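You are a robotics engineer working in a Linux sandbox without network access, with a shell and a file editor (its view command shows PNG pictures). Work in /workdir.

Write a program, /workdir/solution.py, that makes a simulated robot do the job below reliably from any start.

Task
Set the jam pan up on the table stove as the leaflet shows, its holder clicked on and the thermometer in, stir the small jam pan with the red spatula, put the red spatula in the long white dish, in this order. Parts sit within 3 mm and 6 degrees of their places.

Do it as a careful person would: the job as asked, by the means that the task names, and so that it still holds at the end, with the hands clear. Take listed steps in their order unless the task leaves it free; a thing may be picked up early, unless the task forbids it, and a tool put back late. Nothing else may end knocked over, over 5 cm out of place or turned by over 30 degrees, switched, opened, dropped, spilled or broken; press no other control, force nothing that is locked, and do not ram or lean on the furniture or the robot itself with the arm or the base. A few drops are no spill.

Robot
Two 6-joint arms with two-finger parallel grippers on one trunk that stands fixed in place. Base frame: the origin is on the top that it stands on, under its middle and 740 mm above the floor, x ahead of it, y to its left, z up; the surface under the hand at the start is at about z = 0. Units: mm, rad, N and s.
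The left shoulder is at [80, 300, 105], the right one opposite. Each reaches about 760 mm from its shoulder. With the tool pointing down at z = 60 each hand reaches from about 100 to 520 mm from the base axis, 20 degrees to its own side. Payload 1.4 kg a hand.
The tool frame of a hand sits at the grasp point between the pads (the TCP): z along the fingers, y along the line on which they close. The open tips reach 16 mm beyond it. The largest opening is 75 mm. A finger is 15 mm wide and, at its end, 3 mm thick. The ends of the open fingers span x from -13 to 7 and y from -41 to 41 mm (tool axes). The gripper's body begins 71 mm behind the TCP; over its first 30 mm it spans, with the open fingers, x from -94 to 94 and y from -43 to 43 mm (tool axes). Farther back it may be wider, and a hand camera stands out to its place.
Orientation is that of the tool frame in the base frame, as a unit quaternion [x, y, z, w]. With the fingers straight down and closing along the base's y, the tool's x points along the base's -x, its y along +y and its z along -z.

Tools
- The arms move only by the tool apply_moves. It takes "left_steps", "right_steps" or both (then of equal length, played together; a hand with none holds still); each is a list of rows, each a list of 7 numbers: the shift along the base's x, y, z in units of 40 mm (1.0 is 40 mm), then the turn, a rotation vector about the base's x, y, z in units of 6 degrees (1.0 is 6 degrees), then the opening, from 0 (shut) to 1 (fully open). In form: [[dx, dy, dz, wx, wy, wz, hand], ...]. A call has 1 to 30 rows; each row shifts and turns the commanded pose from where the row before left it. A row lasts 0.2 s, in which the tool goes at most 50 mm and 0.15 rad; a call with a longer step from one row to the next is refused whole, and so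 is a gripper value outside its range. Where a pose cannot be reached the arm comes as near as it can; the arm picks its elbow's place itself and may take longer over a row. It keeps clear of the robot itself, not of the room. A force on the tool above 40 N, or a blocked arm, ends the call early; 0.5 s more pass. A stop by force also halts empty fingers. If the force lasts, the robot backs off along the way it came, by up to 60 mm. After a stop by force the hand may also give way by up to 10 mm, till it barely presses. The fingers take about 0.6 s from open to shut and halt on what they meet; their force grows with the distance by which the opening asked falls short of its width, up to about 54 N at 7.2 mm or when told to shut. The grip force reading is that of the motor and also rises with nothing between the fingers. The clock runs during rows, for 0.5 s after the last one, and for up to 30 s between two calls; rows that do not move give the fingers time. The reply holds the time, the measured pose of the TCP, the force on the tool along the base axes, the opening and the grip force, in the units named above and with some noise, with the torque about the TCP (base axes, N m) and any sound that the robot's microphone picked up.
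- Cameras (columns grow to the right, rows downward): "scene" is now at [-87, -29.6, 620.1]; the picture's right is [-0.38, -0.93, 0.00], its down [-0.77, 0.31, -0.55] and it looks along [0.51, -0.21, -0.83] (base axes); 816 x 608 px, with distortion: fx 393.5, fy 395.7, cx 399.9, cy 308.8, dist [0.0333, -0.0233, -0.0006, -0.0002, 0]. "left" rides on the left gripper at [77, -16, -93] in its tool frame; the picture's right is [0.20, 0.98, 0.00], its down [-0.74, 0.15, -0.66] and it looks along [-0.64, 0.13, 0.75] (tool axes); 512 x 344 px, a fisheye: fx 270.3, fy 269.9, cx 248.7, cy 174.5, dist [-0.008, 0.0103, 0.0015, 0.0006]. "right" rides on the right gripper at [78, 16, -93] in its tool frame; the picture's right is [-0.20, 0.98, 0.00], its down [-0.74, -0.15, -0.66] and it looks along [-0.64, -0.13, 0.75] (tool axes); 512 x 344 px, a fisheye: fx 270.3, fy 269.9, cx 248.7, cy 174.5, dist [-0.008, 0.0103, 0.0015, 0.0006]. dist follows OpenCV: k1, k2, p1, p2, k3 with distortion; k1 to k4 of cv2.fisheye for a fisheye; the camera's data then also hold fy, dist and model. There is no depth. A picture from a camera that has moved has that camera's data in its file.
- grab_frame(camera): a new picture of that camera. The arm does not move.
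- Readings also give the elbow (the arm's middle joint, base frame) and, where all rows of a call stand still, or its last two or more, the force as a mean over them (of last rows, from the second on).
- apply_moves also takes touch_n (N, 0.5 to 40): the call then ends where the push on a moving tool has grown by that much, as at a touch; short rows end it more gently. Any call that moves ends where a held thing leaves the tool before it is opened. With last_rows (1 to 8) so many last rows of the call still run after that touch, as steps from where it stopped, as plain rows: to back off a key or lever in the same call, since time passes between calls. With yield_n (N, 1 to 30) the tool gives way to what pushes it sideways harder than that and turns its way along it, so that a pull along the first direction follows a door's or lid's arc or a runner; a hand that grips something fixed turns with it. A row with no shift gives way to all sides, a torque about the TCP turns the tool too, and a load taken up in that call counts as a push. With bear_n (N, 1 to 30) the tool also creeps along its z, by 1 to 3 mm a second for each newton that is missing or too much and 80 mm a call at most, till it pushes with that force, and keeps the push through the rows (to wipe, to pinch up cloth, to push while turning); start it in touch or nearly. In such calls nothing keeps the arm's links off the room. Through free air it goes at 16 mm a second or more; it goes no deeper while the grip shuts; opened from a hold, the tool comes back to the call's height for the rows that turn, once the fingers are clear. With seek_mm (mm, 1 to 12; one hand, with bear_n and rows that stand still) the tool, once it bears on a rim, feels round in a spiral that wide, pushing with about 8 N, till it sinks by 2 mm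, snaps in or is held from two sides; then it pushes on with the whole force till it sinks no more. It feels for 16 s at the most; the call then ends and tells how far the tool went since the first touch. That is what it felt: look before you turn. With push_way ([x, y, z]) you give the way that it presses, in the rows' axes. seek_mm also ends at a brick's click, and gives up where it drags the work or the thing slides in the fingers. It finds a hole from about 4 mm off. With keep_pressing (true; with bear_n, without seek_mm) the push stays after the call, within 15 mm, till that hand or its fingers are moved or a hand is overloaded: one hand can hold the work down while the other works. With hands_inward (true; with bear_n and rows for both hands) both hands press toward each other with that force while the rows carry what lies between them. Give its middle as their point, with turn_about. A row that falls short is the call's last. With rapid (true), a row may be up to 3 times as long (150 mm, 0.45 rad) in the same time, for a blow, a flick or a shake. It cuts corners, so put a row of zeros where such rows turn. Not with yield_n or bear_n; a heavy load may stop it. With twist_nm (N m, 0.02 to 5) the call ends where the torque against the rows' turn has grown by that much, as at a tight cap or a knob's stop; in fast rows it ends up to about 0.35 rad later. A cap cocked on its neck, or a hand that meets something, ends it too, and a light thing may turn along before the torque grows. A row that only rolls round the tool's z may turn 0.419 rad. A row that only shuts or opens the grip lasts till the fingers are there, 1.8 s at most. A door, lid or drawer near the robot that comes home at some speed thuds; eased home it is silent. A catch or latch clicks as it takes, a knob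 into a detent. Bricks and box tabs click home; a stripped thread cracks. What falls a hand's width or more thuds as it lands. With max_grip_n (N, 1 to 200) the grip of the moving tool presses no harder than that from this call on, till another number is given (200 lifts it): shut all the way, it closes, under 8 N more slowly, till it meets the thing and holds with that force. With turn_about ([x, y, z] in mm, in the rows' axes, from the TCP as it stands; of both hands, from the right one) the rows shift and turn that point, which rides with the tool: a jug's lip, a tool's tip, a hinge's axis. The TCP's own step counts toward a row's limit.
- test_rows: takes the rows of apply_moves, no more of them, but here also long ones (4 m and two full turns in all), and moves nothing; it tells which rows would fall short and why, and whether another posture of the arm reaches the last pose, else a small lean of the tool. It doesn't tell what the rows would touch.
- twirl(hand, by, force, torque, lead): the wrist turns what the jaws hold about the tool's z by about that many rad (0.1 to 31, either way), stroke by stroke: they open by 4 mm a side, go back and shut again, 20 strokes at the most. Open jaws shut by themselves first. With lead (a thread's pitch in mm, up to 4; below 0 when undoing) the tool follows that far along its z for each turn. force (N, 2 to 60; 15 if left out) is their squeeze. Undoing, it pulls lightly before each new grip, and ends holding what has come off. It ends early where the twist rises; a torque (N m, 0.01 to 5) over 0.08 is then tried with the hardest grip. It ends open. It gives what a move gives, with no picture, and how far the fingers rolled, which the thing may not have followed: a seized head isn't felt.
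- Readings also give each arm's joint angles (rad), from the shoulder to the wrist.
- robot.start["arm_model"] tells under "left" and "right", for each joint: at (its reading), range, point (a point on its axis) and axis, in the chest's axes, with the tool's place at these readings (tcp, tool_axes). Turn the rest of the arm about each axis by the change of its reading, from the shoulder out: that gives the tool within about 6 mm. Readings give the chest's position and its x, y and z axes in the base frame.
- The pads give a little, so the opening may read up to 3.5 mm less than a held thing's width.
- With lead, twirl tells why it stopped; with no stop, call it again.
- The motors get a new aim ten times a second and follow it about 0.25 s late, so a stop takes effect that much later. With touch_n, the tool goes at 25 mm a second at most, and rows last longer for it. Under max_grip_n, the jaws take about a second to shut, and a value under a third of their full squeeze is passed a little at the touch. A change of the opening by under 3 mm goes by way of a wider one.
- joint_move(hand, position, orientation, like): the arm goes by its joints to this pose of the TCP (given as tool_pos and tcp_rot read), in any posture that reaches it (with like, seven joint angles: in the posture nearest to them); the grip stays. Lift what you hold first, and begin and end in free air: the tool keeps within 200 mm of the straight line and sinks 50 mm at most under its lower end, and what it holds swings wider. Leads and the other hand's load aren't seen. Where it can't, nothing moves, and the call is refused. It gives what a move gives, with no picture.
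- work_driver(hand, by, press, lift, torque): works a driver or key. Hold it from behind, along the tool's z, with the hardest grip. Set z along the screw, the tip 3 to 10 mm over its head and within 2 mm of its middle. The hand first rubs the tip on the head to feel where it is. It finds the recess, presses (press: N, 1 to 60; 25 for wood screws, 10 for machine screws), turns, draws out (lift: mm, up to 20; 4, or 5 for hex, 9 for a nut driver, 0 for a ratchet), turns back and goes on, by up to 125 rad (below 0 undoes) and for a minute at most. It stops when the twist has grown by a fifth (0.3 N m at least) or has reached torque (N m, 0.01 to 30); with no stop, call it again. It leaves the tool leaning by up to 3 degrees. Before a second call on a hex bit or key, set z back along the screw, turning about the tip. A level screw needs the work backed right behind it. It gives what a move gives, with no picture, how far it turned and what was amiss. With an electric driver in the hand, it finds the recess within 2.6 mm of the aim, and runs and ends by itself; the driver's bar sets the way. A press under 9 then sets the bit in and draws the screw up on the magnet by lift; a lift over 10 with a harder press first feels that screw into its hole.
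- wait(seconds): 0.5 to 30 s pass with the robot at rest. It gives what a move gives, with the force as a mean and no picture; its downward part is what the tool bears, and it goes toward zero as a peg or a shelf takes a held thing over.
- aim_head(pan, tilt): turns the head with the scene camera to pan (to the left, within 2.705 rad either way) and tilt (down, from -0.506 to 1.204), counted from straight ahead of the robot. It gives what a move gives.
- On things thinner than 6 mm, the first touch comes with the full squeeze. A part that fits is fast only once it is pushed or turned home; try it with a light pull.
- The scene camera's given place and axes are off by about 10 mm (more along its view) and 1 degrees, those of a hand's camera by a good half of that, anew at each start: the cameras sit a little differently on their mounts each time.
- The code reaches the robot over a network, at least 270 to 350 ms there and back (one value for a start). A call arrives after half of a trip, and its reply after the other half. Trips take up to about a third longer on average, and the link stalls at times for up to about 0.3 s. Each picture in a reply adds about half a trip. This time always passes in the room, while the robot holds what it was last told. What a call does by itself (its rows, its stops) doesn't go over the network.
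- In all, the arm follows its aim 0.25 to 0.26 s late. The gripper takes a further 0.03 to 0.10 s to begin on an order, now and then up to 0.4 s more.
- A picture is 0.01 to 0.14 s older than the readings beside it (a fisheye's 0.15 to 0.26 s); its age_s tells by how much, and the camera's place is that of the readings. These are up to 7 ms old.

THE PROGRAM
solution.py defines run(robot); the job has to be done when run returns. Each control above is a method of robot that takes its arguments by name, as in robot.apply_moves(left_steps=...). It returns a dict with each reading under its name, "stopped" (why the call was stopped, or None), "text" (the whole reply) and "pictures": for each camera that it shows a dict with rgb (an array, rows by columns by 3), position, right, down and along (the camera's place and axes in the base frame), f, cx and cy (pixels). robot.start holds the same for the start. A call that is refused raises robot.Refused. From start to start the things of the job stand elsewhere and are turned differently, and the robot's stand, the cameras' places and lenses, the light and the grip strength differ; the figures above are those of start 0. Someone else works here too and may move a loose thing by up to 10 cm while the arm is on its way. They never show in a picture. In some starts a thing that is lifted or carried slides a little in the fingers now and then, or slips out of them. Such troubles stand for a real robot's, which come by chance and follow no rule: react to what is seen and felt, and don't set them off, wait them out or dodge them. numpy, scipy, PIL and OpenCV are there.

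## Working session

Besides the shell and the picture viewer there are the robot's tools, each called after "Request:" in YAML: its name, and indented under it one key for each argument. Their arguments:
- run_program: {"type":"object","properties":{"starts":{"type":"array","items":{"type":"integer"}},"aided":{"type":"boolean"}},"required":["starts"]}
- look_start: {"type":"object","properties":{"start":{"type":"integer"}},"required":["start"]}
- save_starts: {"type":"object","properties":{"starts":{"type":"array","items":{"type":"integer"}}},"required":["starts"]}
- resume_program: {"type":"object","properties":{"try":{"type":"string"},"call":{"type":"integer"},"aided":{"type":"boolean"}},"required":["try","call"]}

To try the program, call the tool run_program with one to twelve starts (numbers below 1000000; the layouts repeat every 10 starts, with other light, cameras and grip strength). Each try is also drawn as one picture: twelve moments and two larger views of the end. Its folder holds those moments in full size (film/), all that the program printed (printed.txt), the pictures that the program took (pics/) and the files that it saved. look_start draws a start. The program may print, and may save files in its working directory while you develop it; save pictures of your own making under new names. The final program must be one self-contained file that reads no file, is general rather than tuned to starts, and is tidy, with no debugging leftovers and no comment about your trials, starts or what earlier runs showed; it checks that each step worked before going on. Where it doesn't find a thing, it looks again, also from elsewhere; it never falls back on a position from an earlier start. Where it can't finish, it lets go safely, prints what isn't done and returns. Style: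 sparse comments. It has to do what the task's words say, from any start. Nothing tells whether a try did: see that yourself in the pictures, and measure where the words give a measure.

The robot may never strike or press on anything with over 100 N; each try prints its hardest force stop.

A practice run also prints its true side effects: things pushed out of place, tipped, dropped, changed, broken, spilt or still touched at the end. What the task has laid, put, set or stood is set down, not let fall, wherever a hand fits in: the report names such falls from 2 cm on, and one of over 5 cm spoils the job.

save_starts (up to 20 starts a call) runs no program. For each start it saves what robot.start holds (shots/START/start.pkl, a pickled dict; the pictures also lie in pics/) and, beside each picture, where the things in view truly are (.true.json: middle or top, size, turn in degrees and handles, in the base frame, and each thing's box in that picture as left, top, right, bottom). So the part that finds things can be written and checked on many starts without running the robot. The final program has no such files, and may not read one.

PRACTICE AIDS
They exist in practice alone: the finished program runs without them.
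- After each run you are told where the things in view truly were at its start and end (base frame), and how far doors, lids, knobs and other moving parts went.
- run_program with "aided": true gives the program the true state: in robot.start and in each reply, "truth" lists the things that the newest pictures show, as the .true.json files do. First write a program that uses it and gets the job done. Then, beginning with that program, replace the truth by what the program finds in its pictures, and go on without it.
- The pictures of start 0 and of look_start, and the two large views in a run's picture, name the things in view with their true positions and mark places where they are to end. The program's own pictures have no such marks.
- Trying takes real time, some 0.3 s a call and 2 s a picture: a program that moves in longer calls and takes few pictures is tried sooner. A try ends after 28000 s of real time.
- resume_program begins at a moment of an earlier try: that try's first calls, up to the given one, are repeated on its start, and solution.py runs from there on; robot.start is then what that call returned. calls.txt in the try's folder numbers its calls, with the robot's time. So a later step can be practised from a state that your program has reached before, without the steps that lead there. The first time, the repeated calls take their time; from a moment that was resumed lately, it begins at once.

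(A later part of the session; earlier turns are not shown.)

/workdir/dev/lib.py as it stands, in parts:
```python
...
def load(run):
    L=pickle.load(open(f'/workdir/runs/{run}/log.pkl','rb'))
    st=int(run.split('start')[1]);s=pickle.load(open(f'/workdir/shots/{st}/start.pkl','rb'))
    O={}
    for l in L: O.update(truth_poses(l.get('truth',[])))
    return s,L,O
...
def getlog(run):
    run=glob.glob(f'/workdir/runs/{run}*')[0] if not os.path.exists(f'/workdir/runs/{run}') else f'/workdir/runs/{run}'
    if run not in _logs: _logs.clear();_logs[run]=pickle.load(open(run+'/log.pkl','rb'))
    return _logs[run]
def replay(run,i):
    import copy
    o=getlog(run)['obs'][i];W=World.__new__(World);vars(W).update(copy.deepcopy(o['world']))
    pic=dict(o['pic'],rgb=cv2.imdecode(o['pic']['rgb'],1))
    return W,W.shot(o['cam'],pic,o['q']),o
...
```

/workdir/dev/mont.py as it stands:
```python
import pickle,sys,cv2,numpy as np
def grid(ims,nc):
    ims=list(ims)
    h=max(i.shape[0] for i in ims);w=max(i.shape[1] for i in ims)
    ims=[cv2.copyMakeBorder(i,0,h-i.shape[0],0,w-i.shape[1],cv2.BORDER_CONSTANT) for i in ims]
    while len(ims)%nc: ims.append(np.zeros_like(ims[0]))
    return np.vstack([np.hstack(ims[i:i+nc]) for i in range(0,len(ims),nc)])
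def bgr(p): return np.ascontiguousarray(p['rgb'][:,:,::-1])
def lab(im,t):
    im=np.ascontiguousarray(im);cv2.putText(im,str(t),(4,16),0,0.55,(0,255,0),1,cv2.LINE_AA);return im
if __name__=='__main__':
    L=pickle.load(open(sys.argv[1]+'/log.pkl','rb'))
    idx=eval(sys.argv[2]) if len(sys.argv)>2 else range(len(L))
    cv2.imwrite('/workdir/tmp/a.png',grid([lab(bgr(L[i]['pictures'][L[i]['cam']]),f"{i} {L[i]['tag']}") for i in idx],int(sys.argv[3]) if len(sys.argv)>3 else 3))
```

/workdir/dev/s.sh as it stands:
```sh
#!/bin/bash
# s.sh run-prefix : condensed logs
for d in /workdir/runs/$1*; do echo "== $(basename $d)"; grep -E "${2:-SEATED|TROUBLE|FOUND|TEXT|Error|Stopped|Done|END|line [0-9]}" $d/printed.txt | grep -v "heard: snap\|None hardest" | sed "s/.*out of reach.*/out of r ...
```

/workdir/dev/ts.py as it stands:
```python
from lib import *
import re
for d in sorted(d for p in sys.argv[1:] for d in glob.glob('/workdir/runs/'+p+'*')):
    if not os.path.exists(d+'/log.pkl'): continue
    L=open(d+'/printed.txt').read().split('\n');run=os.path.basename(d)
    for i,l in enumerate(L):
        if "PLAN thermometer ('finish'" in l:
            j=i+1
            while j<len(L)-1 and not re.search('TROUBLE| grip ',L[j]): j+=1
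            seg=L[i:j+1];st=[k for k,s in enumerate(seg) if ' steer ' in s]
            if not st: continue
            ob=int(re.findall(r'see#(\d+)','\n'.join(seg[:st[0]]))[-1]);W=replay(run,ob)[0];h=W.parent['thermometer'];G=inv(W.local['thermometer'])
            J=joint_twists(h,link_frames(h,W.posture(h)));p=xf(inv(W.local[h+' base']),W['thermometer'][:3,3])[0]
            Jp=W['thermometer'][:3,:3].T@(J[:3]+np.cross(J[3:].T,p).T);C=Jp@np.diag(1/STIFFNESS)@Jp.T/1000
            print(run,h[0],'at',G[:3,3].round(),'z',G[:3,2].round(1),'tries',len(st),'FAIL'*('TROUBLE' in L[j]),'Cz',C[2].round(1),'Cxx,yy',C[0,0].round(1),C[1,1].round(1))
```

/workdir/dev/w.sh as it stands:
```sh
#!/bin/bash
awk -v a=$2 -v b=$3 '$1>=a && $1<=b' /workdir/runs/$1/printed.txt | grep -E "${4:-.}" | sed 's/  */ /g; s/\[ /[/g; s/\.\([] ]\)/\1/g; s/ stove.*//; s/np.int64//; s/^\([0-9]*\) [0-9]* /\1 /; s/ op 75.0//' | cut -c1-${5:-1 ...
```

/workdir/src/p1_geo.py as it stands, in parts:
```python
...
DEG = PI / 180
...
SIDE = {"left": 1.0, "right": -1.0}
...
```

Request:
run_program:
  starts: [150,151,152,153,154,155,156,157,158,159]
  aided: true

```text
start 150: the program ran to its end; ended at 855 s after 458 calls; force stops 0; side effects: none; picture: runs/030_start150/film.png
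truly, at the start (base frame, mm): table stove middle [329.0, -255.0, 36.0], turned 99.0 degrees; brass burner crown middle [354.0, -507.0, 18.0], turned -18.0 degrees; small burner lid middle [449.0, -503.0, 20.0], turned -178.0 degrees; pan support middle [218.0, 33.0, 32.0], turned -51.0 degrees; small jam pan middle [471.0, 72.0, 48.0], turned -91.0 degrees; sugar thermometer middle [368.0, -687.0, 28.0], turned -88.0 degrees; thermometer holder middle [246.0, -511.0, 40.0], turned -88.0 degrees; red spatula middle [358.0, -602.0, 28.0], turned -88.0 degrees; stove dish top [595.0, -630.0, 4.0], turned -90.0 degrees; blue t-shirt middle [354.0, 310.0, 32.0], its own corners (two of the hem, then the upper outer ends) [[350.0, 389.0, 1.0], [358.0, 317.0, 1.0], [256.0, 261.0, 1.0], [431.0, 365.0, 1.0]], the middle of its top edge [332.0, 226.0, 5.0], 20% lying open; tool board middle [367.0, -587.0, 20.0], turned -88.0 degrees; green jar cloth middle [628.0, 315.0, 15.0], its own corners [[594.0, 358.0, 3.0], [609.0, 224.0, 35.0], [683.0, 219.0, 10.0], [699.0, 363.0, 1.0]], 39% lying open; pan board middle [379.0, 49.0, 5.0], turned -91.0 degrees; checked tea towel middle [330.0, -828.0, 26.0], its own corners [[342.0, -760.0, 1.0], [235.0, -794.0, 1.0], [270.0, -888.0, 1.0], [355.0, -780.0, 38.0]], 21% lying open
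truly, at the end (base frame, mm): table stove middle [329.0, -255.0, 36.0], turned 99.0 degrees; pan support middle [324.0, -256.0, 78.0], turned -171.0 degrees; small jam pan middle [320.0, -255.0, 130.0], turned 99.0 degrees; sugar thermometer middle [263.0, -265.0, 199.0], turned -81.0 degrees; thermometer holder middle [256.0, -265.0, 167.0], turned 99.0 degrees; red spatula middle [599.0, -628.0, 9.0], turned -179.0 degrees; stove dish top [595.0, -630.0, 4.0], turned -90.0 degrees; blue t-shirt middle [354.0, 310.0, 32.0], its own corners (two of the hem, then the upper outer ends) [[350.0, 389.0, 1.0], [358.0, 317.0, 1.0], [256.0, 261.0, 1.0], [431.0, 365.0, 1.0]], the middle of its top edge [332.0, 226.0, 5.0], 20% lying open; pan board middle [379.0, 49.0, 5.0], turned -91.0 degrees; green jar cloth middle [628.0, 315.0, 15.0], its own corners [[594.0, 358.0, 3.0], [609.0, 224.0, 35.0], [683.0, 219.0, 10.0], [699.0, 363.0, 1.0]], 39% lying open; gift board middle [455.0, -70.0, 765.0], turned 0.0 degrees; raspberry jam middle [372.0, -110.0, 808.0], turned 7.0 degrees; strawberry jam middle [372.0, -198.0, 808.0], turned -20.0 degrees

start 151: the program ran to its end; ended at 610 s after 316 calls; force stops 0; side effects: none; picture: runs/030_start151/film.png
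truly, at the start (base frame, mm): table stove middle [273.0, 44.0, 36.0], turned 166.0 degrees; brass burner crown middle [347.0, -210.0, 18.0], turned -17.0 degrees; small burner lid middle [442.0, -206.0, 20.0], turned -177.0 degrees; pan support middle [257.0, 362.0, 32.0], turned 128.0 degrees; small jam pan middle [481.0, 385.0, 48.0], turned -90.0 degrees; sugar thermometer middle [362.0, -390.0, 28.0], turned -87.0 degrees; thermometer holder middle [239.0, -215.0, 40.0], turned -87.0 degrees; red spatula middle [351.0, -305.0, 28.0], turned -87.0 degrees; stove dish top [595.0, -330.0, 4.0], turned -90.0 degrees; tool board middle [360.0, -290.0, 20.0], turned -87.0 degrees; pan board middle [390.0, 360.0, 5.0], turned -90.0 degrees; long white dish middle [595.0, -330.0, 8.0], turned -90.0 degrees; checked tea towel middle [330.0, -528.0, 26.0], its own corners [[342.0, -460.0, 1.0], [235.0, -494.0, 1.0], [270.0, -588.0, 1.0], [355.0, -480.0, 38.0]], 21% lying open; blue t-shirt middle [354.0, 610.0, 32.0], its own corners (two of the hem, then the upper outer ends) [[350.0, 689.0, 1.0], [358.0, 617.0, 1.0], [256.0, 561.0, 1.0], [431.0, 665.0, 1.0]], the middle of its top edge [332.0, 526.0, 5.0], 20% lying open; table stove leaflet middle [670.0, 45.0, 133.0], turned -90.0 degrees; green jar cloth middle [628.0, 615.0, 15.0], its own corners [[594.0, 658.0, 3.0], [609.0, 524.0, 35.0], [683.0, 519.0, 10.0], [699.0, 663.0, 1.0]], 39% lying open
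truly, at the end (base frame, mm): table stove middle [273.0, 44.0, 36.0], turned 166.0 degrees; pan support middle [274.0, 39.0, 78.0], turned -14.0 degrees; small jam pan middle [272.0, 35.0, 130.0], turned 166.0 degrees; sugar thermometer middle [259.0, -22.0, 199.0], turned -15.0 degrees; thermometer holder middle [257.0, -28.0, 167.0], turned 166.0 degrees; red spatula middle [598.0, -327.0, 9.0], turned -1.0 degrees; stove dish top [595.0, -330.0, 4.0], turned -90.0 degrees; tool board middle [360.0, -290.0, 20.0], turned -87.0 degrees; pan board middle [390.0, 360.0, 5.0], turned -90.0 degrees

start 152: the program ran to its end; ended at 722 s after 355 calls; force stops 0; side effects: none; picture: runs/030_start152/film.png
truly, at the start (base frame, mm): table stove middle [310.0, -268.0, 36.0], turned 170.0 degrees; brass burner crown middle [361.0, -506.0, 18.0], turned -19.0 degrees; small burner lid middle [456.0, -505.0, 20.0], turned -179.0 degrees; pan support middle [229.0, 80.0, 32.0], turned -77.0 degrees; small jam pan middle [455.0, 82.0, 48.0], turned -92.0 degrees; sugar thermometer middle [371.0, -686.0, 28.0], turned -89.0 degrees; thermometer holder middle [253.0, -508.0, 40.0], turned -89.0 degrees; red spatula middle [363.0, -601.0, 28.0], turned -89.0 degrees; stove dish top [595.0, -630.0, 4.0], turned -90.0 degrees; blue t-shirt middle [354.0, 310.0, 32.0], its own corners (two of the hem, then the upper outer ends) [[350.0, 389.0, 1.0], [358.0, 317.0, 1.0], [256.0, 261.0, 1.0], [431.0, 365.0, 1.0]], the middle of its top edge [332.0, 226.0, 5.0], 20% lying open; green jar cloth middle [628.0, 315.0, 15.0], its own corners [[594.0, 358.0, 3.0], [609.0, 224.0, 35.0], [683.0, 219.0, 10.0], [699.0, 363.0, 1.0]], 39% lying open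; pan board middle [363.0, 59.0, 5.0], turned -92.0 degrees; table stove leaflet middle [670.0, -255.0, 133.0], turned -90.0 degrees; tool board middle [372.0, -586.0, 20.0], turned -89.0 degrees; long white dish middle [595.0, -630.0, 8.0], turned -90.0 degrees
truly, at the end (base frame, mm): table stove middle [310.0, -268.0, 36.0], turned 170.0 degrees; pan support middle [310.0, -275.0, 78.0], turned -100.0 degrees; small jam pan middle [309.0, -276.0, 130.0], turned 170.0 degrees; sugar thermometer middle [299.0, -334.0, 199.0], turned -10.0 degrees; thermometer holder middle [297.0, -340.0, 167.0], turned 171.0 degrees; red spatula middle [599.0, -623.0, 9.0], turned 1.0 degrees; stove dish top [595.0, -630.0, 4.0], turned -90.0 degrees; pan board middle [363.0, 60.0, 5.0], turned -92.0 degrees; blue t-shirt middle [354.0, 310.0, 32.0], its own corners (two of the hem, then the upper outer ends) [[350.0, 389.0, 1.0], [358.0, 317.0, 1.0], [256.0, 261.0, 1.0], [431.0, 365.0, 1.0]], the middle of its top edge [332.0, 226.0, 5.0], 20% lying open; green jar cloth middle [628.0, 315.0, 15.0], its own corners [[594.0, 358.0, 3.0], [609.0, 224.0, 35.0], [683.0, 219.0, 10.0], [699.0, 363.0, 1.0]], 39% lying open; table stove leaflet middle [670.0, -255.0, 133.0], turned -90.0 degrees; tool board middle [372.0, -586.0, 20.0], turned -89.0 degrees

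start 153: the program ran to its end; ended at 811 s after 430 calls; force stops 0; side effects: none; picture: runs/030_start153/film.png
truly, at the start (base frame, mm): table stove middle [254.0, 44.0, 36.0], turned 174.0 degrees; brass burner crown middle [355.0, -200.0, 18.0], turned -20.0 degrees; small burner lid middle [450.0, -201.0, 20.0], turned 180.0 degrees; pan support middle [300.0, 322.0, 32.0], turned -91.0 degrees; small jam pan middle [476.0, 386.0, 48.0], turned -91.0 degrees; sugar thermometer middle [362.0, -380.0, 28.0], turned -90.0 degrees; thermometer holder middle [247.0, -200.0, 40.0], turned -90.0 degrees; red spatula middle [354.0, -295.0, 28.0], turned -90.0 degrees; stove dish top [595.0, -330.0, 4.0], turned -90.0 degrees; tool board middle [364.0, -280.0, 20.0], turned -90.0 degrees; pan board middle [385.0, 363.0, 5.0], turned -91.0 degrees; long white dish middle [595.0, -330.0, 8.0], turned -90.0 degrees; checked tea towel middle [330.0, -528.0, 26.0], its own corners [[342.0, -460.0, 1.0], [235.0, -494.0, 1.0], [270.0, -588.0, 1.0], [355.0, -480.0, 38.0]], 21% lying open; blue t-shirt middle [354.0, 610.0, 32.0], its own corners (two of the hem, then the upper outer ends) [[350.0, 689.0, 1.0], [358.0, 617.0, 1.0], [256.0, 561.0, 1.0], [431.0, 665.0, 1.0]], the middle of its top edge [332.0, 526.0, 5.0], 20% lying open; table stove leaflet middle [670.0, 45.0, 133.0], turned -90.0 degrees; green jar cloth middle [628.0, 615.0, 15.0], its own corners [[594.0, 658.0, 3.0], [609.0, 524.0, 35.0], [683.0, 519.0, 10.0], [699.0, 663.0, 1.0]], 39% lying open
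truly, at the end (base frame, mm): table stove middle [254.0, 44.0, 36.0], turned 174.0 degrees; pan support middle [254.0, 38.0, 78.0], turned 174.0 degrees; small jam pan middle [252.0, 35.0, 130.0], turned 174.0 degrees; sugar thermometer middle [246.0, -23.0, 199.0], turned -5.0 degrees; thermometer holder middle [245.0, -29.0, 167.0], turned 175.0 degrees; red spatula middle [598.0, -329.0, 9.0], turned 0.0 degrees; stove dish top [595.0, -330.0, 4.0], turned -90.0 degrees; pan board middle [385.0, 363.0, 5.0], turned -91.0 degrees; tool board middle [364.0, -280.0, 20.0], turned -90.0 degrees; blue t-shirt middle [354.0, 610.0, 32.0], its own corners (two of the hem, then the upper outer ends) [[350.0, 689.0, 1.0], [358.0, 617.0, 1.0], [256.0, 561.0, 1.0], [431.0, 665.0, 1.0]], the middle of its top edge [332.0, 526.0, 5.0], 20% lying open; checked tea towel middle [330.0, -528.0, 26.0], its own corners [[342.0, -460.0, 1.0], [235.0, -494.0, 1.0], [270.0, -588.0, 1.0], [355.0, -480.0, 38.0]], 21% lying open; long white dish middle [595.0, -330.0, 8.0], turned -90.0 degrees

start 154: the program ran to its end; ended at 603 s after 326 calls; force stops 0; side effects: none; picture: runs/030_start154/film.png
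truly, at the start (base frame, mm): table stove middle [383.0, -242.0, 36.0], turned -75.0 degrees; brass burner crown middle [363.0, -504.0, 18.0], turned -19.0 degrees; small burner lid middle [458.0, -503.0, 20.0], turned -179.0 degrees; pan support middle [253.0, 75.0, 32.0], turned 9.0 degrees; small jam pan middle [481.0, 85.0, 48.0], turned -90.0 degrees; sugar thermometer middle [372.0, -684.0, 28.0], turned -89.0 degrees; thermometer holder middle [255.0, -505.0, 40.0], turned -89.0 degrees; red spatula middle [364.0, -599.0, 28.0], turned -89.0 degrees; stove dish top [595.0, -630.0, 4.0], turned -90.0 degrees; blue t-shirt middle [353.0, 310.0, 32.0], its own corners (two of the hem, then the upper outer ends) [[350.0, 389.0, 1.0], [358.0, 317.0, 1.0], [256.0, 261.0, 1.0], [431.0, 365.0, 1.0]], the middle of its top edge [332.0, 226.0, 5.0], 20% lying open; tool board middle [374.0, -584.0, 20.0], turned -89.0 degrees; green jar cloth middle [628.0, 315.0, 15.0], its own corners [[594.0, 358.0, 3.0], [609.0, 224.0, 35.0], [683.0, 219.0, 10.0], [699.0, 363.0, 1.0]], 39% lying open; pan board middle [390.0, 60.0, 5.0], turned -90.0 degrees; checked tea towel middle [330.0, -828.0, 26.0], its own corners [[342.0, -760.0, 1.0], [235.0, -794.0, 1.0], [270.0, -888.0, 1.0], [355.0, -780.0, 38.0]], 21% lying open
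truly, at the end (base frame, mm): table stove middle [383.0, -242.0, 36.0], turned -75.0 degrees; pan support middle [390.0, -240.0, 78.0], turned -75.0 degrees; small jam pan middle [393.0, -240.0, 130.0], turned -76.0 degrees; sugar thermometer middle [450.0, -226.0, 199.0], turned -76.0 degrees; thermometer holder middle [455.0, -224.0, 167.0], turned -76.0 degrees; red spatula middle [598.0, -629.0, 9.0], turned -2.0 degrees; stove dish top [595.0, -630.0, 4.0], turned -90.0 degrees; blue t-shirt middle [354.0, 310.0, 32.0], its own corners (two of the hem, then the upper outer ends) [[350.0, 389.0, 1.0], [358.0, 317.0, 1.0], [256.0, 261.0, 1.0], [431.0, 365.0, 1.0]], the middle of its top edge [332.0, 226.0, 5.0], 20% lying open; pan board middle [390.0, 60.0, 5.0], turned -90.0 degrees; green jar cloth middle [628.0, 315.0, 15.0], its own corners [[594.0, 358.0, 3.0], [609.0, 224.0, 35.0], [683.0, 219.0, 10.0], [699.0, 363.0, 1.0]], 39% lying open; tool board middle [374.0, -584.0, 20.0], turned -89.0 degrees; table stove leaflet middle [670.0, -255.0, 133.0], turned -90.0 degrees

start 155: the program ran to its end; ended at 709 s after 383 calls; force stops 0; side effects: none; picture: runs/030_start155/film.png
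truly, at the start (base frame, mm): table stove middle [274.0, 56.0, 36.0], turned 92.0 degrees; brass burner crown middle [346.0, -202.0, 18.0], turned -18.0 degrees; small burner lid middle [441.0, -198.0, 20.0], turned -178.0 degrees; pan support middle [301.0, 314.0, 32.0], turned -92.0 degrees; small jam pan middle [478.0, 377.0, 48.0], turned -92.0 degrees; sugar thermometer middle [360.0, -381.0, 28.0], turned -88.0 degrees; thermometer holder middle [238.0, -206.0, 40.0], turned -88.0 degrees; red spatula middle [349.0, -297.0, 28.0], turned -88.0 degrees; stove dish top [595.0, -330.0, 4.0], turned -90.0 degrees; tool board middle [359.0, -281.0, 20.0], turned -88.0 degrees; pan board middle [386.0, 354.0, 5.0], turned -92.0 degrees; long white dish middle [595.0, -330.0, 8.0], turned -90.0 degrees; checked tea towel middle [330.0, -528.0, 26.0], its own corners [[342.0, -460.0, 1.0], [235.0, -494.0, 1.0], [270.0, -588.0, 1.0], [355.0, -480.0, 38.0]], 21% lying open; blue t-shirt middle [354.0, 610.0, 32.0], its own corners (two of the hem, then the upper outer ends) [[350.0, 689.0, 1.0], [358.0, 617.0, 1.0], [256.0, 561.0, 1.0], [431.0, 665.0, 1.0]], the middle of its top edge [332.0, 526.0, 5.0], 20% lying open; table stove leaflet middle [670.0, 45.0, 133.0], turned -90.0 degrees; green jar cloth middle [628.0, 615.0, 15.0], its own corners [[594.0, 658.0, 3.0], [609.0, 524.0, 35.0], [683.0, 519.0, 10.0], [699.0, 663.0, 1.0]], 39% lying open
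truly, at the end (base frame, mm): table stove middle [274.0, 56.0, 36.0], turned 92.0 degrees; pan support middle [269.0, 57.0, 78.0], turned -88.0 degrees; small jam pan middle [265.0, 58.0, 130.0], turned 92.0 degrees; sugar thermometer middle [207.0, 55.0, 199.0], turned -89.0 degrees; thermometer holder middle [200.0, 55.0, 167.0], turned 91.0 degrees; red spatula middle [598.0, -329.0, 9.0], turned -180.0 degrees; stove dish top [595.0, -330.0, 4.0], turned -90.0 degrees; tool board middle [359.0, -281.0, 20.0], turned -88.0 degrees; checked tea towel middle [330.0, -528.0, 26.0], its own corners [[342.0, -460.0, 1.0], [235.0, -494.0, 1.0], [270.0, -588.0, 1.0], [355.0, -480.0, 38.0]], 21% lying open; long white dish middle [595.0, -330.0, 8.0], turned -90.0 degrees; pan board middle [386.0, 354.0, 5.0], turned -92.0 degrees

start 156: the program ran to its end; ended at 737 s after 389 calls; force stops 0; side effects: none; picture: runs/030_start156/film.png
truly, at the start (base frame, mm): table stove middle [385.0, -279.0, 36.0], turned -81.0 degrees; brass burner crown middle [357.0, -496.0, 18.0], turned -22.0 degrees; small burner lid middle [452.0, -499.0, 20.0], turned 178.0 degrees; pan support middle [249.0, 91.0, 32.0], turned 14.0 degrees; small jam pan middle [481.0, 85.0, 48.0], turned -90.0 degrees; sugar thermometer middle [358.0, -676.0, 28.0], turned -92.0 degrees; thermometer holder middle [249.0, -493.0, 40.0], turned -92.0 degrees; red spatula middle [354.0, -591.0, 28.0], turned -92.0 degrees; stove dish top [595.0, -630.0, 4.0], turned -90.0 degrees; blue t-shirt middle [353.0, 310.0, 32.0], its own corners (two of the hem, then the upper outer ends) [[350.0, 389.0, 1.0], [358.0, 317.0, 1.0], [256.0, 261.0, 1.0], [431.0, 365.0, 1.0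]], the middle of its top edge [332.0, 226.0, 5.0], 20% lying open; tool board middle [364.0, -576.0, 20.0], turned -92.0 degrees; green jar cloth middle [628.0, 315.0, 15.0], its own corners [[594.0, 358.0, 3.0], [609.0, 224.0, 35.0], [683.0, 219.0, 10.0], [699.0, 363.0, 1.0]], 39% lying open; pan board middle [390.0, 60.0, 5.0], turned -90.0 degrees; checked tea towel middle [330.0, -828.0, 26.0], its own corners [[342.0, -760.0, 1.0], [235.0, -794.0, 1.0], [270.0, -888.0, 1.0], [355.0, -780.0, 38.0]], 21% lying open
truly, at the end (base frame, mm): table stove middle [385.0, -279.0, 36.0], turned -81.0 degrees; pan support middle [390.0, -278.0, 78.0], turned -81.0 degrees; small jam pan middle [393.0, -277.0, 130.0], turned -82.0 degrees; sugar thermometer middle [451.0, -267.0, 199.0], turned -82.0 degrees; thermometer holder middle [457.0, -268.0, 167.0], turned -82.0 degrees; red spatula middle [603.0, -630.0, 9.0], turned -2.0 degrees; stove dish top [595.0, -630.0, 4.0], turned -90.0 degrees; pan board middle [390.0, 60.0, 5.0], turned -90.0 degrees; blue t-shirt middle [354.0, 310.0, 32.0], its own corners (two of the hem, then the upper outer ends) [[350.0, 389.0, 1.0], [358.0, 317.0, 1.0], [256.0, 261.0, 1.0], [431.0, 365.0, 1.0]], the middle of its top edge [332.0, 226.0, 5.0], 20% lying open; green jar cloth middle [628.0, 315.0, 15.0], its own corners [[594.0, 358.0, 3.0], [609.0, 224.0, 35.0], [683.0, 219.0, 10.0], [699.0, 363.0, 1.0]], 39% lying open; tool board middle [364.0, -576.0, 20.0], turned -92.0 degrees; table stove leaflet middle [670.0, -255.0, 133.0], turned -90.0 degrees

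start 157: the program ran to its end; ended at 1005 s after 502 calls; force stops 0; side effects: none; picture: runs/030_start157/film.png
truly, at the start (base frame, mm): table stove middle [408.0, -271.0, 36.0], turned 99.0 degrees; brass burner crown middle [350.0, -506.0, 18.0], turned -25.0 degrees; small burner lid middle [445.0, -515.0, 20.0], turned 175.0 degrees; pan support middle [219.0, 59.0, 32.0], turned -104.0 degrees; small jam pan middle [489.0, 52.0, 48.0], turned 176.0 degrees; sugar thermometer middle [341.0, -686.0, 28.0], turned -95.0 degrees; thermometer holder middle [243.0, -496.0, 40.0], turned -95.0 degrees; red spatula middle [342.0, -601.0, 28.0], turned -95.0 degrees; stove dish top [595.0, -630.0, 4.0], turned -90.0 degrees; blue t-shirt middle [354.0, 310.0, 32.0], its own corners (two of the hem, then the upper outer ends) [[350.0, 389.0, 1.0], [358.0, 317.0, 1.0], [256.0, 261.0, 1.0], [431.0, 365.0, 1.0]], the middle of its top edge [332.0, 226.0, 5.0], 20% lying open; tool board middle [353.0, -587.0, 20.0], turned -95.0 degrees; green jar cloth middle [628.0, 315.0, 15.0], its own corners [[594.0, 358.0, 3.0], [609.0, 224.0, 35.0], [683.0, 219.0, 10.0], [699.0, 363.0, 1.0]], 39% lying open; pan board middle [368.0, 58.0, 5.0], turned -92.0 degrees; checked tea towel middle [330.0, -828.0, 26.0], its own corners [[342.0, -760.0, 1.0], [235.0, -794.0, 1.0], [270.0, -888.0, 1.0], [355.0, -780.0, 38.0]], 21% lying open
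truly, at the end (base frame, mm): table stove middle [408.0, -271.0, 36.0], turned 99.0 degrees; brass burner crown middle [401.0, -272.0, 64.0], turned 100.0 degrees; pan support middle [401.0, -271.0, 78.0], turned -171.0 degrees; small jam pan middle [399.0, -272.0, 130.0], turned 99.0 degrees; sugar thermometer middle [341.0, -280.0, 199.0], turned -81.0 degrees; thermometer holder middle [335.0, -281.0, 167.0], turned 99.0 degrees; red spatula middle [595.0, -633.0, 9.0], turned -1.0 degrees; stove dish top [595.0, -630.0, 4.0], turned -90.0 degrees; pan board middle [368.0, 58.0, 5.0], turned -92.0 degrees; blue t-shirt middle [354.0, 310.0, 32.0], its own corners (two of the hem, then the upper outer ends) [[350.0, 389.0, 1.0], [358.0, 317.0, 1.0], [256.0, 261.0, 1.0], [431.0, 365.0, 1.0]], the middle of its top edge [332.0, 226.0, 5.0], 20% lying open; tool board middle [353.0, -587.0, 20.0], turned -95.0 degrees; green jar cloth middle [628.0, 315.0, 15.0], its own corners [[594.0, 358.0, 3.0], [609.0, 224.0, 35.0], [683.0, 219.0, 10.0], [699.0, 363.0, 1.0]], 39% lying open

start 158: the program ran to its end; ended at 713 s after 366 calls; force stops 0; side effects: none; picture: runs/030_start158/film.png
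truly, at the start (base frame, mm): table stove middle [305.0, -264.0, 36.0], turned 15.0 degrees; brass burner crown middle [365.0, -495.0, 18.0], turned -20.0 degrees; small burner lid middle [460.0, -495.0, 20.0], turned 180.0 degrees; pan support middle [244.0, 44.0, 32.0], turned -110.0 degrees; small jam pan middle [454.0, 80.0, 48.0], turned -91.0 degrees; sugar thermometer middle [373.0, -675.0, 28.0], turned -90.0 degrees; thermometer holder middle [257.0, -495.0, 40.0], turned -90.0 degrees; red spatula middle [365.0, -590.0, 28.0], turned -90.0 degrees; stove dish top [595.0, -630.0, 4.0], turned -90.0 degrees; blue t-shirt middle [354.0, 310.0, 32.0], its own corners (two of the hem, then the upper outer ends) [[350.0, 389.0, 1.0], [358.0, 317.0, 1.0], [256.0, 261.0, 1.0], [431.0, 365.0, 1.0]], the middle of its top edge [332.0, 226.0, 5.0], 20% lying open; tool board middle [375.0, -575.0, 20.0], turned -90.0 degrees; green jar cloth middle [628.0, 315.0, 15.0], its own corners [[594.0, 358.0, 3.0], [609.0, 224.0, 35.0], [683.0, 219.0, 10.0], [699.0, 363.0, 1.0]], 39% lying open; pan board middle [363.0, 57.0, 5.0], turned -91.0 degrees; checked tea towel middle [330.0, -828.0, 26.0], its own corners [[342.0, -760.0, 1.0], [235.0, -794.0, 1.0], [270.0, -888.0, 1.0], [355.0, -780.0, 38.0]], 21% lying open
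truly, at the end (base frame, mm): table stove middle [305.0, -264.0, 36.0], turned 15.0 degrees; pan support middle [302.0, -258.0, 78.0], turned -165.0 degrees; small jam pan middle [303.0, -256.0, 130.0], turned 15.0 degrees; sugar thermometer middle [288.0, -200.0, 199.0], turned 14.0 degrees; thermometer holder middle [287.0, -193.0, 167.0], turned 14.0 degrees; red spatula middle [597.0, -630.0, 9.0], turned -2.0 degrees; stove dish top [595.0, -630.0, 4.0], turned -90.0 degrees; pan board middle [363.0, 57.0, 5.0], turned -91.0 degrees; blue t-shirt middle [354.0, 310.0, 32.0], its own corners (two of the hem, then the upper outer ends) [[350.0, 389.0, 1.0], [358.0, 317.0, 1.0], [256.0, 261.0, 1.0], [431.0, 365.0, 1.0]], the middle of its top edge [332.0, 226.0, 5.0], 20% lying open; green jar cloth middle [628.0, 315.0, 15.0], its own corners [[594.0, 358.0, 3.0], [609.0, 224.0, 35.0], [683.0, 219.0, 10.0], [699.0, 363.0, 1.0]], 39% lying open; table stove leaflet middle [667.0, -240.0, 133.0], turned -92.0 degrees

start 159: the program ran to its end; ended at 737 s after 364 calls; force stops 0; side effects: none; picture: runs/030_start159/film.png
truly, at the start (base frame, mm): table stove middle [376.0, -256.0, 36.0], turned -97.0 degrees; brass burner crown middle [365.0, -495.0, 18.0], turned -20.0 degrees; small burner lid middle [460.0, -495.0, 20.0], turned 180.0 degrees; pan support middle [241.0, 77.0, 32.0], turned -157.0 degrees; small jam pan middle [468.0, 75.0, 48.0], turned -91.0 degrees; sugar thermometer middle [373.0, -675.0, 28.0], turned -90.0 degrees; thermometer holder middle [257.0, -495.0, 40.0], turned -90.0 degrees; red spatula middle [365.0, -590.0, 28.0], turned -90.0 degrees; stove dish top [595.0, -630.0, 4.0], turned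 -90.0 degrees; blue t-shirt middle [353.0, 310.0, 32.0], its own corners (two of the hem, then the upper outer ends) [[350.0, 389.0, 1.0], [358.0, 317.0, 1.0], [256.0, 261.0, 1.0], [431.0, 365.0, 1.0]], the middle of its top edge [332.0, 226.0, 5.0], 20% lying open; green jar cloth middle [628.0, 315.0, 15.0], its own corners [[594.0, 358.0, 3.0], [609.0, 224.0, 35.0], [683.0, 219.0, 10.0], [699.0, 363.0, 1.0]], 39% lying open; pan board middle [376.0, 51.0, 5.0], turned -91.0 degrees; table stove leaflet middle [670.0, -227.0, 133.0], turned -89.0 degrees; tool board middle [375.0, -575.0, 20.0], turned -90.0 degrees; long white dish middle [595.0, -630.0, 8.0], turned -90.0 degrees
truly, at the end (base frame, mm): table stove middle [376.0, -256.0, 36.0], turned -97.0 degrees; pan support middle [381.0, -257.0, 78.0], turned 173.0 degrees; small jam pan middle [386.0, -258.0, 130.0], turned -95.0 degrees; sugar thermometer middle [445.0, -262.0, 199.0], turned -96.0 degrees; thermometer holder middle [450.0, -263.0, 167.0], turned -95.0 degrees; red spatula middle [600.0, -629.0, 9.0], turned 0.0 degrees; stove dish top [595.0, -630.0, 4.0], turned -90.0 degrees; pan board middle [376.0, 51.0, 5.0], turned -91.0 degrees; blue t-shirt middle [354.0, 310.0, 32.0], its own corners (two of the hem, then the upper outer ends) [[350.0, 389.0, 1.0], [358.0, 317.0, 1.0], [256.0, 261.0, 1.0], [431.0, 365.0, 1.0]], the middle of its top edge [332.0, 226.0, 5.0], 20% lying open; green jar cloth middle [628.0, 315.0, 15.0], its own corners [[594.0, 358.0, 3.0], [609.0, 224.0, 35.0], [683.0, 219.0, 10.0], [699.0, 363.0, 1.0]], 39% lying open
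```

```bash
cd /workdir/dev; ./s.sh 030 "SEATED.*False|TROUBLE|FOUND\?|TEXT|Error|Stopped|Done|line [0-9]" | cut -c1-130; python ts.py 030 | cut -c1-75; for n in crown lid support pan; do for d in ../runs/030*; do grep "SEATED $n" $d/printed.txt | tail -1 | sed 's/.*TRUE//; s/  */ /g; s/ z .*//' | tr '\n' ';'; done; echo; done
```

```text
== 030_start150
284 pan False [1.3 1.4 0.1] [-0.1 0 -0.3] TRUE [1.4 -0.3] yaw 0 tilt 0 z [92, 167]
329 pan False [-0.5 1.8 0.1] [0 -0 0.3] TRUE [-0.4 1 ] yaw 0 tilt 0 z [92, 167]
Done: the stove is set up, the jam is stirred and the spatula lies in the dish.
== 030_start151
70 TROUBLE the left hand has lost its load
71 TEXT stopped in row 1 SLIP
Done: the stove is set up, the jam is stirred and the spatula lies in the dish.
== 030_start152
out of reach
Done: the stove is set up, the jam is stirred and the spatula lies in the dish.
== 030_start153
68 TEXT stopped in row 9 SLIP
68 TROUBLE the left arm stopped in row 9 SLIP
313 pan False [1.4 -1.1 -0.2] [-0.1 0 -0.4] TRUE [1.2 -1 ] yaw 0 tilt 0 z [92, 167]
Done: the stove is set up, the jam is stirred and the spatula lies in the dish.
== 030_start154
226 pan False [1.8 -0.7 0 ] [0.1 0 1.2] TRUE [1.6 0.7] yaw 1 tilt 0 z [92, 167]
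Done: the stove is set up, the jam is stirred and the spatula lies in the dish.
== 030_start155
50 TEXT stopped in row 8 SLIP
50 TROUBLE the right arm stopped in row 8 SLIP
Done: the stove is set up, the jam is stirred and the spatula lies in the dish.
== 030_start156
136 pan False [2 1 0.1] [0.1 0.1 0.4] TRUE [1.7 1.7] yaw 1 tilt 0 z [92, 167]
143 pan False [1.8 0.6 -0.1] [-0 0 0.8] TRUE [1.7 1.7] yaw 1 tilt 0 z [92, 167]
143 TROUBLE the pan does not sit right
Done: the stove is set up, the jam is stirred and the spatula lies in the dish.
== 030_start157
58 TEXT stopped in row 9 SLIP
58 TROUBLE the right arm stopped in row 9 SLIP
328 pan False [1.1 2 -0.2] [-0.1 -0 0.1] TRUE [1.7 1.7] yaw 0 tilt 0 z [92, 167]
395 TEXT stopped in row 16 (right hand): the arm was blocked; the commanded pose is now the measured one stopped in row 16 (right 
395 TROUBLE the right arm stopped in row 16 (right hand): the arm was blocked; the commanded pose is now the measured one
413 TEXT stopped in row 11 (right hand): the arm was blocked; the commanded pose is now the measured one stopped in row 11 (right 
413 TROUBLE the right arm stopped in row 11 (right hand): the arm was blocked; the commanded pose is now the measured one
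424 TEXT stopped in row 12 (right hand): the arm was blocked; the commanded pose is now the measured one stopped in row 12 (right 
424 TROUBLE the right arm stopped in row 12 (right hand): the arm was blocked; the commanded pose is now the measured one
428 TEXT stopped in row 18 (right hand): the arm was blocked; the commanded pose is now the measured one stopped in row 18 (right 
428 TROUBLE the right arm stopped in row 18 (right hand): the arm was blocked; the commanded pose is now the measured one
Done: the stove is set up, the jam is stirred and the spatula lies in the dish.
== 030_start158
out of reach
240 pan False [-1.6 2.1 0.1] [-0 0.1 -0.6] TRUE [-1.3 1.5] yaw -1 tilt 0 z [92, 167]
Done: the stove is set up, the jam is stirred and the spatula lies in the dish.
== 030_start159
Done: the stove is set up, the jam is stirred and the spatula lies in the dish.
030_start150 l at [  0.  -1. 187.] z [ 1. -0.  0.] tries 1  Cz [ 5.9  1.4 1
030_start151 r at [  1.  -5. 188.] z [-0.  1.  0.] tries 1  Cz [3.5 3.7 7. 
030_start152 r at [ -1.   0. 187.] z [ 0.8 -0.  -0.6] tries 1  Cz [6.6 0.4 
030_start153 r at [  0.  -6. 184.] z [-0.  1.  0.] tries 2  Cz [3.6 2.7 6. 
030_start154 l at [ -1.   1. 121.] z [ 1. -0.  0.] tries 1  Cz [ 3.3  1.8 1
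030_start155 l at [  2.  -0. 187.] z [ 0.9  0.  -0.3] tries 1  Cz [4.2 3.2 
030_start156 r at [ -0.  -5. 185.] z [-0.   0.9 -0.3] tries 1  Cz [0.7 7.7 
030_start157 l at [  0.  -0. 160.] z [ 1.  -0.   0.2] tries 1  Cz [ 3.4  1.
030_start158 l at [  0.   4. 187.] z [ 0. -1.  0.] tries 1  Cz [ 1.7 -6.1 1
030_start159 r at [  0.  -5. 189.] z [ 0.   0.9 -0.3] tries 1  Cz [-2.   7.
 [-0. 0.1] yaw -4 tilt 0; [0.5 0.3] yaw 0 tilt 0; [0.9 0.3] yaw -5 tilt 0; [0.4 0.1] yaw 0 tilt 0; [0.6 0.1] yaw -2 tilt 0; [ 0.2 -0. ] yaw 0 tilt 0; [-0.2 -0.9] yaw 0 tilt 0; [1.1 0.9] yaw 1 tilt 0; [-0.6 -0.7] yaw 1 tilt 0; [ 0.4 -0.9] yaw -1 tilt 0;
 [-1. 0.1] yaw 134 tilt 0; [-0.7 -1.2] yaw 78 tilt 0; [1. 0.3] yaw 46 tilt 0; [0. 0.] yaw 62 tilt 0; [-0.2 -1. ] yaw -51 tilt 0; [0. 0.] yaw 103 tilt 0; [-0.2 -1. ] yaw -58 tilt 0; [-1. 0.2] yaw 13 tilt 0; [0. 0.] yaw -149 tilt 0; [-0.1 1. ] yaw -46 tilt 0;
 [-0.2 -0.9] yaw 90 tilt 0; [-2.2 -1.4] yaw -180 tilt 0; [-1.2 0.9] yaw 90 tilt 0; [-0.6 -0. ] yaw 0 tilt 0; [-0.1 1.3] yaw 0 tilt 0; [ 1.2 -1. ] yaw -180 tilt 0; [-0.2 -0.9] yaw 0 tilt 0; [1.1 0.9] yaw 90 tilt 0; [-1.3 0.6] yaw -180 tilt 0; [ 0.4 -0.9] yaw -90 tilt 0;
 [ 1.4 -0.3] yaw 0 tilt 0; [-1.2 -0.2] yaw 0 tilt 0; [-0.4 -1.1] yaw 0 tilt 0; [ 1. -0.] yaw 0 tilt 0; [0.7 1. ] yaw -1 tilt 0; [ 2.3 -0.3] yaw 0 tilt 0; [-0.7 -1. ] yaw -1 tilt 0; [ 0.4 -0.2] yaw 0 tilt 0; [ 0.1 -1. ] yaw 0 tilt 0; [0.8 1. ] yaw 2 tilt 0;
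```

```bash
cd /workdir/dev; ./w.sh 030_start157 385 436 "go|TEXT|PLAN|grip" 150; for d in ../runs/030* ../runs/029* ../runs/027*; do grep "SEATED crown" $d/printed.txt | tail -1 | sed 's/.*crown//; s/  */ /g; s/ tilt .*//'; done
```

```text
386 go r 1 [435 -610 33] off [1.1 0 2.2] F [1 1 2] op 42.1
387 go r 5 [435 -611 33] off [0.6 -1.5 2.2] F [-6 5 -2] op 42.1
388 go r 5 [435 -610 32] off [1 -0.4 0.5] F [-8 5 -2] op 42.1
390 grip right (0, 200) 19.4 55.8
391 go r 5 [440 -614 74] off [4.9 -4.3 11.5] F [-7 6 -3] op 19.4
392 PLAN spatula ('pass', 'right', (118))
393 go l 14 [317 143 237] off [-1.6 -2.4 -5.1] F [-2 -0 -3] op 75.1
394 go r 14 [547 -352 421] off [-8.9 1.6 22.4] F [3 0 5] op 19.4
395 TEXT stopped in row 16 (right hand): the arm was blocked; the commanded pose is now the measured one stopped in row 16 (right hand): the arm was b
396 grip right (0, 200) 19.4 56.0
396 PLAN spatula ('pass', 'right', (118))
397 go l 6 [369 256 311] off [4.5 -8.1 -2.1] F [-0 -2 -3] op 75.1
398 go r 12 [532 26 290] off [28.4 14.1 61 ] F [5 3 5] op 19.4
399 go l 7 [419 73 293] off [3.1 -2.8 -5.3] F [-5 2 -5] op 31.1
401 go l 3 [427 58 268] off [-0.6 -0.6 -8.5] F [0 1 2] op 31.1
402 go l 2 [427 60 274] off [-0.3 0.5 -2.6] F [-4 2 -4] op 31.1
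405 go l 3 [439 44 254] off [0 0.6 -4.8] F [-1 1 1] op 31.1
406 go l 1 [438 43 258] off [-0.5 -0.5 -0.9] F [-5 2 -4] op 31.1
408 grip left (0, 200) 7.6 55.8
409 grip right (39.4,) 39.4 0.0
410 go r 10 [512 -5 326] off [0.7 1.8 15.6] F [2 2 0] op 39.4
412 PLAN spatula ('pass', 'left', (66))
413 TEXT stopped in row 11 (right hand): the arm was blocked; the commanded pose is now the measured one stopped in row 11 (right hand): the arm was b
414 grip left (0, 200) 7.6 56.1
414 PLAN spatula ('pass', 'left', (66))
415 go l 12 [453 -15 177] off [7 -1.5 -13.4] F [5 -2 -1] op 7.6
416 go r 9 [446 -77 397] off [-6.3 -23.2 95 ] F [2 -1 6] op 41.3
418 PLAN spatula ('pass', 'left', (66))
419 go l 1 [449 -13 192] off [2.6 -0.1 1.4] F [5 -1 -0] op 7.6
420 go r 9 [430 -51 429] off [-13.9 -1.2 111 ] F [2 -1 6] op 41.3
422 PLAN spatula ('pass', 'left', (66))
423 go l 1 [446 -14 188] off [-0.2 -1.1 -2.7] F [4 -1 -2] op 7.6
424 TEXT stopped in row 12 (right hand): the arm was blocked; the commanded pose is now the measured one stopped in row 12 (right hand): the arm was b
425 grip left (0, 200) 7.6 56.0
425 PLAN spatula ('pass', 'left', (66))
426 go r 9 [463 -294 493] off [-32.7 16.7 65.5] F [2 1 4] op 41.3
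427 go l 8 [336 -9 335] off [-0.5 3.1 14.1] F [-0 1 -3] op 7.3
428 TEXT stopped in row 18 (right hand): the arm was blocked; the commanded pose is now the measured one stopped in row 18 (right hand): the arm was b
429 grip left (0, 200) 7.3 56.3
429 PLAN spatula ('pass', 'left', (66))
430 go r 10 [295 -176 292] off [-6 -2.8 23.2] F [2 -0 4] op 41.3
431 go l 7 [435 5 209] off [8 -2.1 -23.2] F [2 0 2] op 7.3
432 go r 12 [411 -93 321] off [-22.8 -4.2 21.3] F [-0 0 2] op 41.3
434 go r 5 [426 -63 321] off [-16.9 -2.1 20.2] F [-5 -1 -2] op 41.3
435 go r 5 [430 -66 324] off [-12.8 -4.1 23 ] F [-5 -1 -2] op 41.3
436 go r 4 [435 -65 318] off [-8 -3 17.8] F [-4 -2 -2] op 41.3
 True [-0.4 0.2 0.1] [-0. 0. 0.] TRUE [-0. 0.1] yaw -4
 True [ 0.5 -0.4 0.1] [-0. 0. -0.1] TRUE [0.5 0.3] yaw 0
 True [0.7 0.1 0. ] [-0. 0. 0.] TRUE [0.9 0.3] yaw -5
 True [0.1 0.5 0.1] [ 0. 0. -0.] TRUE [0.4 0.1] yaw 0
 True [0.4 0.1 0. ] [ 0. -0. -0.4] TRUE [0.6 0.1] yaw -2
 True [0.4 0. 0.1] [ 0. -0. -0.6] TRUE [ 0.2 -0. ] yaw 0
 True [ 0.2 -0.8 0.1] [-0. -0. 0.2] TRUE [-0.2 -0.9] yaw 0
 True [ 0.5 -0. 0.1] [ 0. -0. 0.3] TRUE [1.1 0.9] yaw 1
 True [-0.6 -0.2 0.1] [-0. 0. 0.3] TRUE [-0.6 -0.7] yaw 1
 True [ 0.6 -0.6 0.1] [ 0. -0. -0.5] TRUE [ 0.4 -0.9] yaw -1
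 True [-0.1 0.3 0. ] [-0. 0. -0.7] TRUE [-0. 0.1] yaw -1
 True [0.4 0.5 0.1] [-0. 0. 0.] TRUE [0.9 0.3] yaw 0
 True [ 0.1 -0.9 0. ] [-0. -0. -0.2] TRUE [ 0.2 -1. ] yaw 0
 True [0.3 0.1 0.1] [-0. -0. 0.4] TRUE [0.9 0.9] yaw 1
 True [-0.3 0. 0.1] [-0. 0. 0.1] TRUE [-0. 0.1] yaw 0
 True [1. 0.2 0.2] [ 0. -0. 0.8] TRUE [ 1.4 -0.8] yaw 2
 True [-0.5 0.3 0. ] [-0. 0. 0.1] TRUE [-0. 0.1] yaw 0
 True [0.5 0. 0.2] [ 0. 0. -0.1] TRUE [0.5 0.3] yaw 0
 True [ 0.6 -0.5 0.1] [ 0. -0. -0.1] TRUE [ 1.3 -1.2] yaw 0
 True [-0.5 -0.3 0. ] [-0. -0. -0.] TRUE [-0.6 -0.7] yaw -9
```

```bash
cd /workdir/dev; ./w.sh 030_start157 328 386 "go|TEXT|PLAN|grip" 100 | awk '{printf "%s | ", $0} NR%2==0{print ""}'; cat > q1.py <<'E'
from lib import *
run='030_start157';L=getlog(run)['obs']
for i,o in enumerate(L):
    if o['n'] in (328,389,400,417,421,433,500):
        W=replay(run,i)[0]
        print(o['n'],*[(W.values[h+p]/DEG).round(1) for h in SIDE for p in (' joints',' sag')],(W.q['right']/DEG).round())
for t in ('thermometer','stir','lay'):
    st=pickle.load(open(f'../runs/{run}/state_{t}.pkl','rb'))
    for h in SIDE: print(t,st[3],h,(st[2][h]['lead']*[1/DEG,1,1]).T.round(1).tolist(),st[2][h]['bearing'])
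E
python q1.py
```

```text
328 PLAN pan ('take', 'right', (67)) | 329 go l 11 [181 18 290] off [-0.7 2.5 2.1] F [1 1 -3] op 75.1 | 
330 go r 21 [410 -194 204] off [1 -4.2 3.9] F [6 2 4] op 25.4 | 332 go r 4 [423 -201 176] off [2.2 -1.9 1.3] F [5 3 2] op 25.4 | 
333 go r 5 [423 -199 179] off [1.6 0.4 4.4] F [-5 -4 -3] op 25.4 | 334 go r 1 [421 -201 176] off [-0.2 -1.4 1.9] F [4 3 3] op 25.4 | 
336 go r 3 [431 -207 150] off [0.8 0 -2.7] F [0 1 3] op 25.4 | 337 go r 5 [431 -208 154] off [-0.1 -0.3 1.5] F [-4 -3 -4] op 25.4 | 
338 go r 5 [431 -208 154] off [0 -0.2 1 ] F [-4 -3 -3] op 25.4 | 340 grip right (0, 200) 4.3 56.1 | 
341 go r 5 [431 -207 186] off [0.6 0.5 2 ] F [-5 -4 -12] op 4.3 | 342 PLAN pan ('finish', 'right', (0)) | 
343 go r 2 [433 -206 179] off [1.8 1.3 -1 ] F [6 4 -3] op 4.3 | 345 go l 11 [191 -160 217] off [-1.1 5.4 2.8] F [0 -0 3] op 75.1 | 
348 go l 12 [408 -62 207] off [-3.2 -3 3.3] F [-5 2 -1] op 75.1 | 351 go r 3 [432 -209 164] off [0.3 -1.1 -0.6] F [6 3 -4] op 4.3 | 
352 go r 5 [433 -207 165] off [1.4 1.3 0.3] F [-5 -3 -10] op 4.3 | 353 go r 5 [432 -207 165] off [-0 0.8 0.2] F [-6 -2 -11] op 4.3 | 
356 go r 3 [431 -208 155] off [-0.4 0.1 3.7] F [6 3 -3] op 4.3 | 359 grip right (24.3,) 24.3 0.0 | 
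360 go r 5 [413 -205 209] off [1.4 -0.9 -0.4] F [-4 -3 -3] op 24.3 | 363 go r 13 [241 -279 281] off [-2.3 0.6 -4.9] F [1 1 1] op 75.1 | 
365 go r 15 [272 -405 262] off [2.6 0.9 -5.6] F [0 0 1] op 75.1 | 367 go l 5 [328 -90 240] off [0.3 0.4 1.6] F [4 -3 2] op 75.1 | 
369 PLAN spatula ('take', 'right', (70)) | 370 go r 14 [334 -485 200] off [-2.4 1 0.7] F [-2 4 -2] op 42.1 | 
371 go r 14 [424 -608 89] off [2.5 -0.9 4.8] F [-8 4 -3] op 42.1 | 373 go r 5 [433 -615 69] off [4.8 -6.5 13.3] F [1 0 2] op 42.1 | 
374 go r 3 [437 -615 63] off [8.7 -6.5 8 ] F [4 -3 2] op 42.1 | 375 go r 2 [436 -615 61] off [7.5 -5.7 5.8] F [4 -3 2] op 42.1 | 
376 go r 2 [434 -613 57] off [5.4 -3.8 1.6] F [7 -6 1] op 42.1 | 378 go r 2 [433 -612 57] off [5.2 -3.5 1.8] F [7 -5 1] op 42.1 | 
379 go r 2 [429 -610 56] off [0.4 -1.8 0.6] F [7 -6 1] op 42.1 | 381 go r 3 [435 -611 35] off [0.4 -1.3 3.8] F [-0 -1 2] op 42.1 | 
382 go r 1 [435 -611 34] off [1.1 -1.3 2.9] F [4 -4 1] op 42.1 | 383 go r 5 [439 -614 38] off [4.8 -3.8 7.3] F [-6 4 -2] op 42.1 | 
384 go r 2 [436 -611 35] off [1.4 -1.2 3.9] F [6 -5 1] op 42.1 | 386 go r 1 [435 -610 33] off [1.1 0 2.2] F [1 1 2] op 42.1 | 
328 [ 0.5  0.2  0.6 -4.3  0.7  4. ] [0.  0.  0.  0.2 0.6 0.5] [-0.   0.4  0.1 -0.4 -1.1 -0. ] [0.  0.  0.  0.5 0.4 0.4] [-61.   6. 109.  78.  24.  84.]
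389 [ 0.4  0.3  0.4 -4.3  0.6  4. ] [0.  0.  0.  0.2 0.7 0.5] [-0.1  0.4  0.1 -0.4 -1.2 -0.1] [0.  0.  0.  0.4 0.4 0.5] [-38.  52.  49.  67.  85. -32.]
400 [ 0.4  0.3  0.4 -4.3  0.6  4. ] [0.  0.  0.  0.2 0.7 0.5] [-0.1  0.4  0.1 -0.4 -1.2 -0.1] [0.  0.  0.  0.4 0.4 0.5] [23. 57.  3. 63. 61. 46.]
417 [ 0.4  0.2  0.5 -4.3  0.6  4. ] [0.  0.  0.  0.2 0.7 0.5] [-0.1  0.4  0.1 -0.4 -1.2 -0.1] [0.  0.  0.  0.4 0.4 0.5] [22. 36.  2. 82. 73.  9.]
421 [ 0.4  0.2  0.5 -4.3  0.6  4. ] [0.  0.  0.  0.2 0.7 0.4] [-0.1  0.4  0.1 -0.4 -1.2 -0.1] [0.  0.  0.  0.4 0.4 0.5] [28. 33.  2. 78. 77.  5.]
433 [ 0.4  0.2  0.5 -4.3  0.6  4. ] [0.  0.  0.  0.2 0.7 0.5] [-0.1  0.4  0.1 -0.4 -1.2 -0.1] [0.  0.  0.  0.4 0.4 0.5] [  9.  -7. 117. -28.  35.  25.]
500 [ 0.4  0.1  0.5 -4.3  0.6  4. ] [0.  0.  0.  0.2 0.6 0.4] [-0.   0.4  0.1 -0.3 -1.1 -0. ] [0.  0.1 0.  0.4 0.4 0.4] [ 81. -42. 110.  78. 148.  83.]
thermometer 253 left [[-0.4, -0.2, 0.2, 0.2, -1.2, -0.2], [1.0, 0.8, 0.5, 0.5, 1.1, 1.3], [1.0, 1.0, 1.0, 1.0, 1.0, 1.0]] 0.0
thermometer 253 right [[0.7, -0.1, -0.1, 0.1, 0.2, -0.7], [2.1, 1.1, 1.2, 1.1, 2.2, 1.9], [1.0, 1.0, 1.6, 0.9, 0.9, 1.2]] 0
stir 369 left [[-0.6, 0.4, 0.1, 0.1, -1.5, -0.0], [1.2, 0.9, 1.1, 1.8, 1.1, 0.9], [1.0, 1.0, 1.0, 1.0, 1.0, 1.0]] 0
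stir 369 right [[0.4, -0.7, -0.6, 0.4, 1.1, -0.4], [1.2, 0.8, 0.6, 1.3, 1.3, 0.4], [1.0, 1.2, 1.1, 0.6, 1.1, 1.6]] 0
lay 482 left [[0.4, -2.4, -0.6, 2.2, 0.1, 0.6], [1.5, 1.7, 1.4, 2.1, 1.2, 0.8], [1.0, 1.0, 1.0, 1.0, 1.0, 1.0]] 0
lay 482 right [[-0.3, -0.5, 0.2, -1.4, 0.1, -0.2], [1.0, 1.2, 1.4, 1.8, 0.6, 0.8], [1.0, 1.1, 1.1, 0.6, 1.0, 1.7]] 0
```

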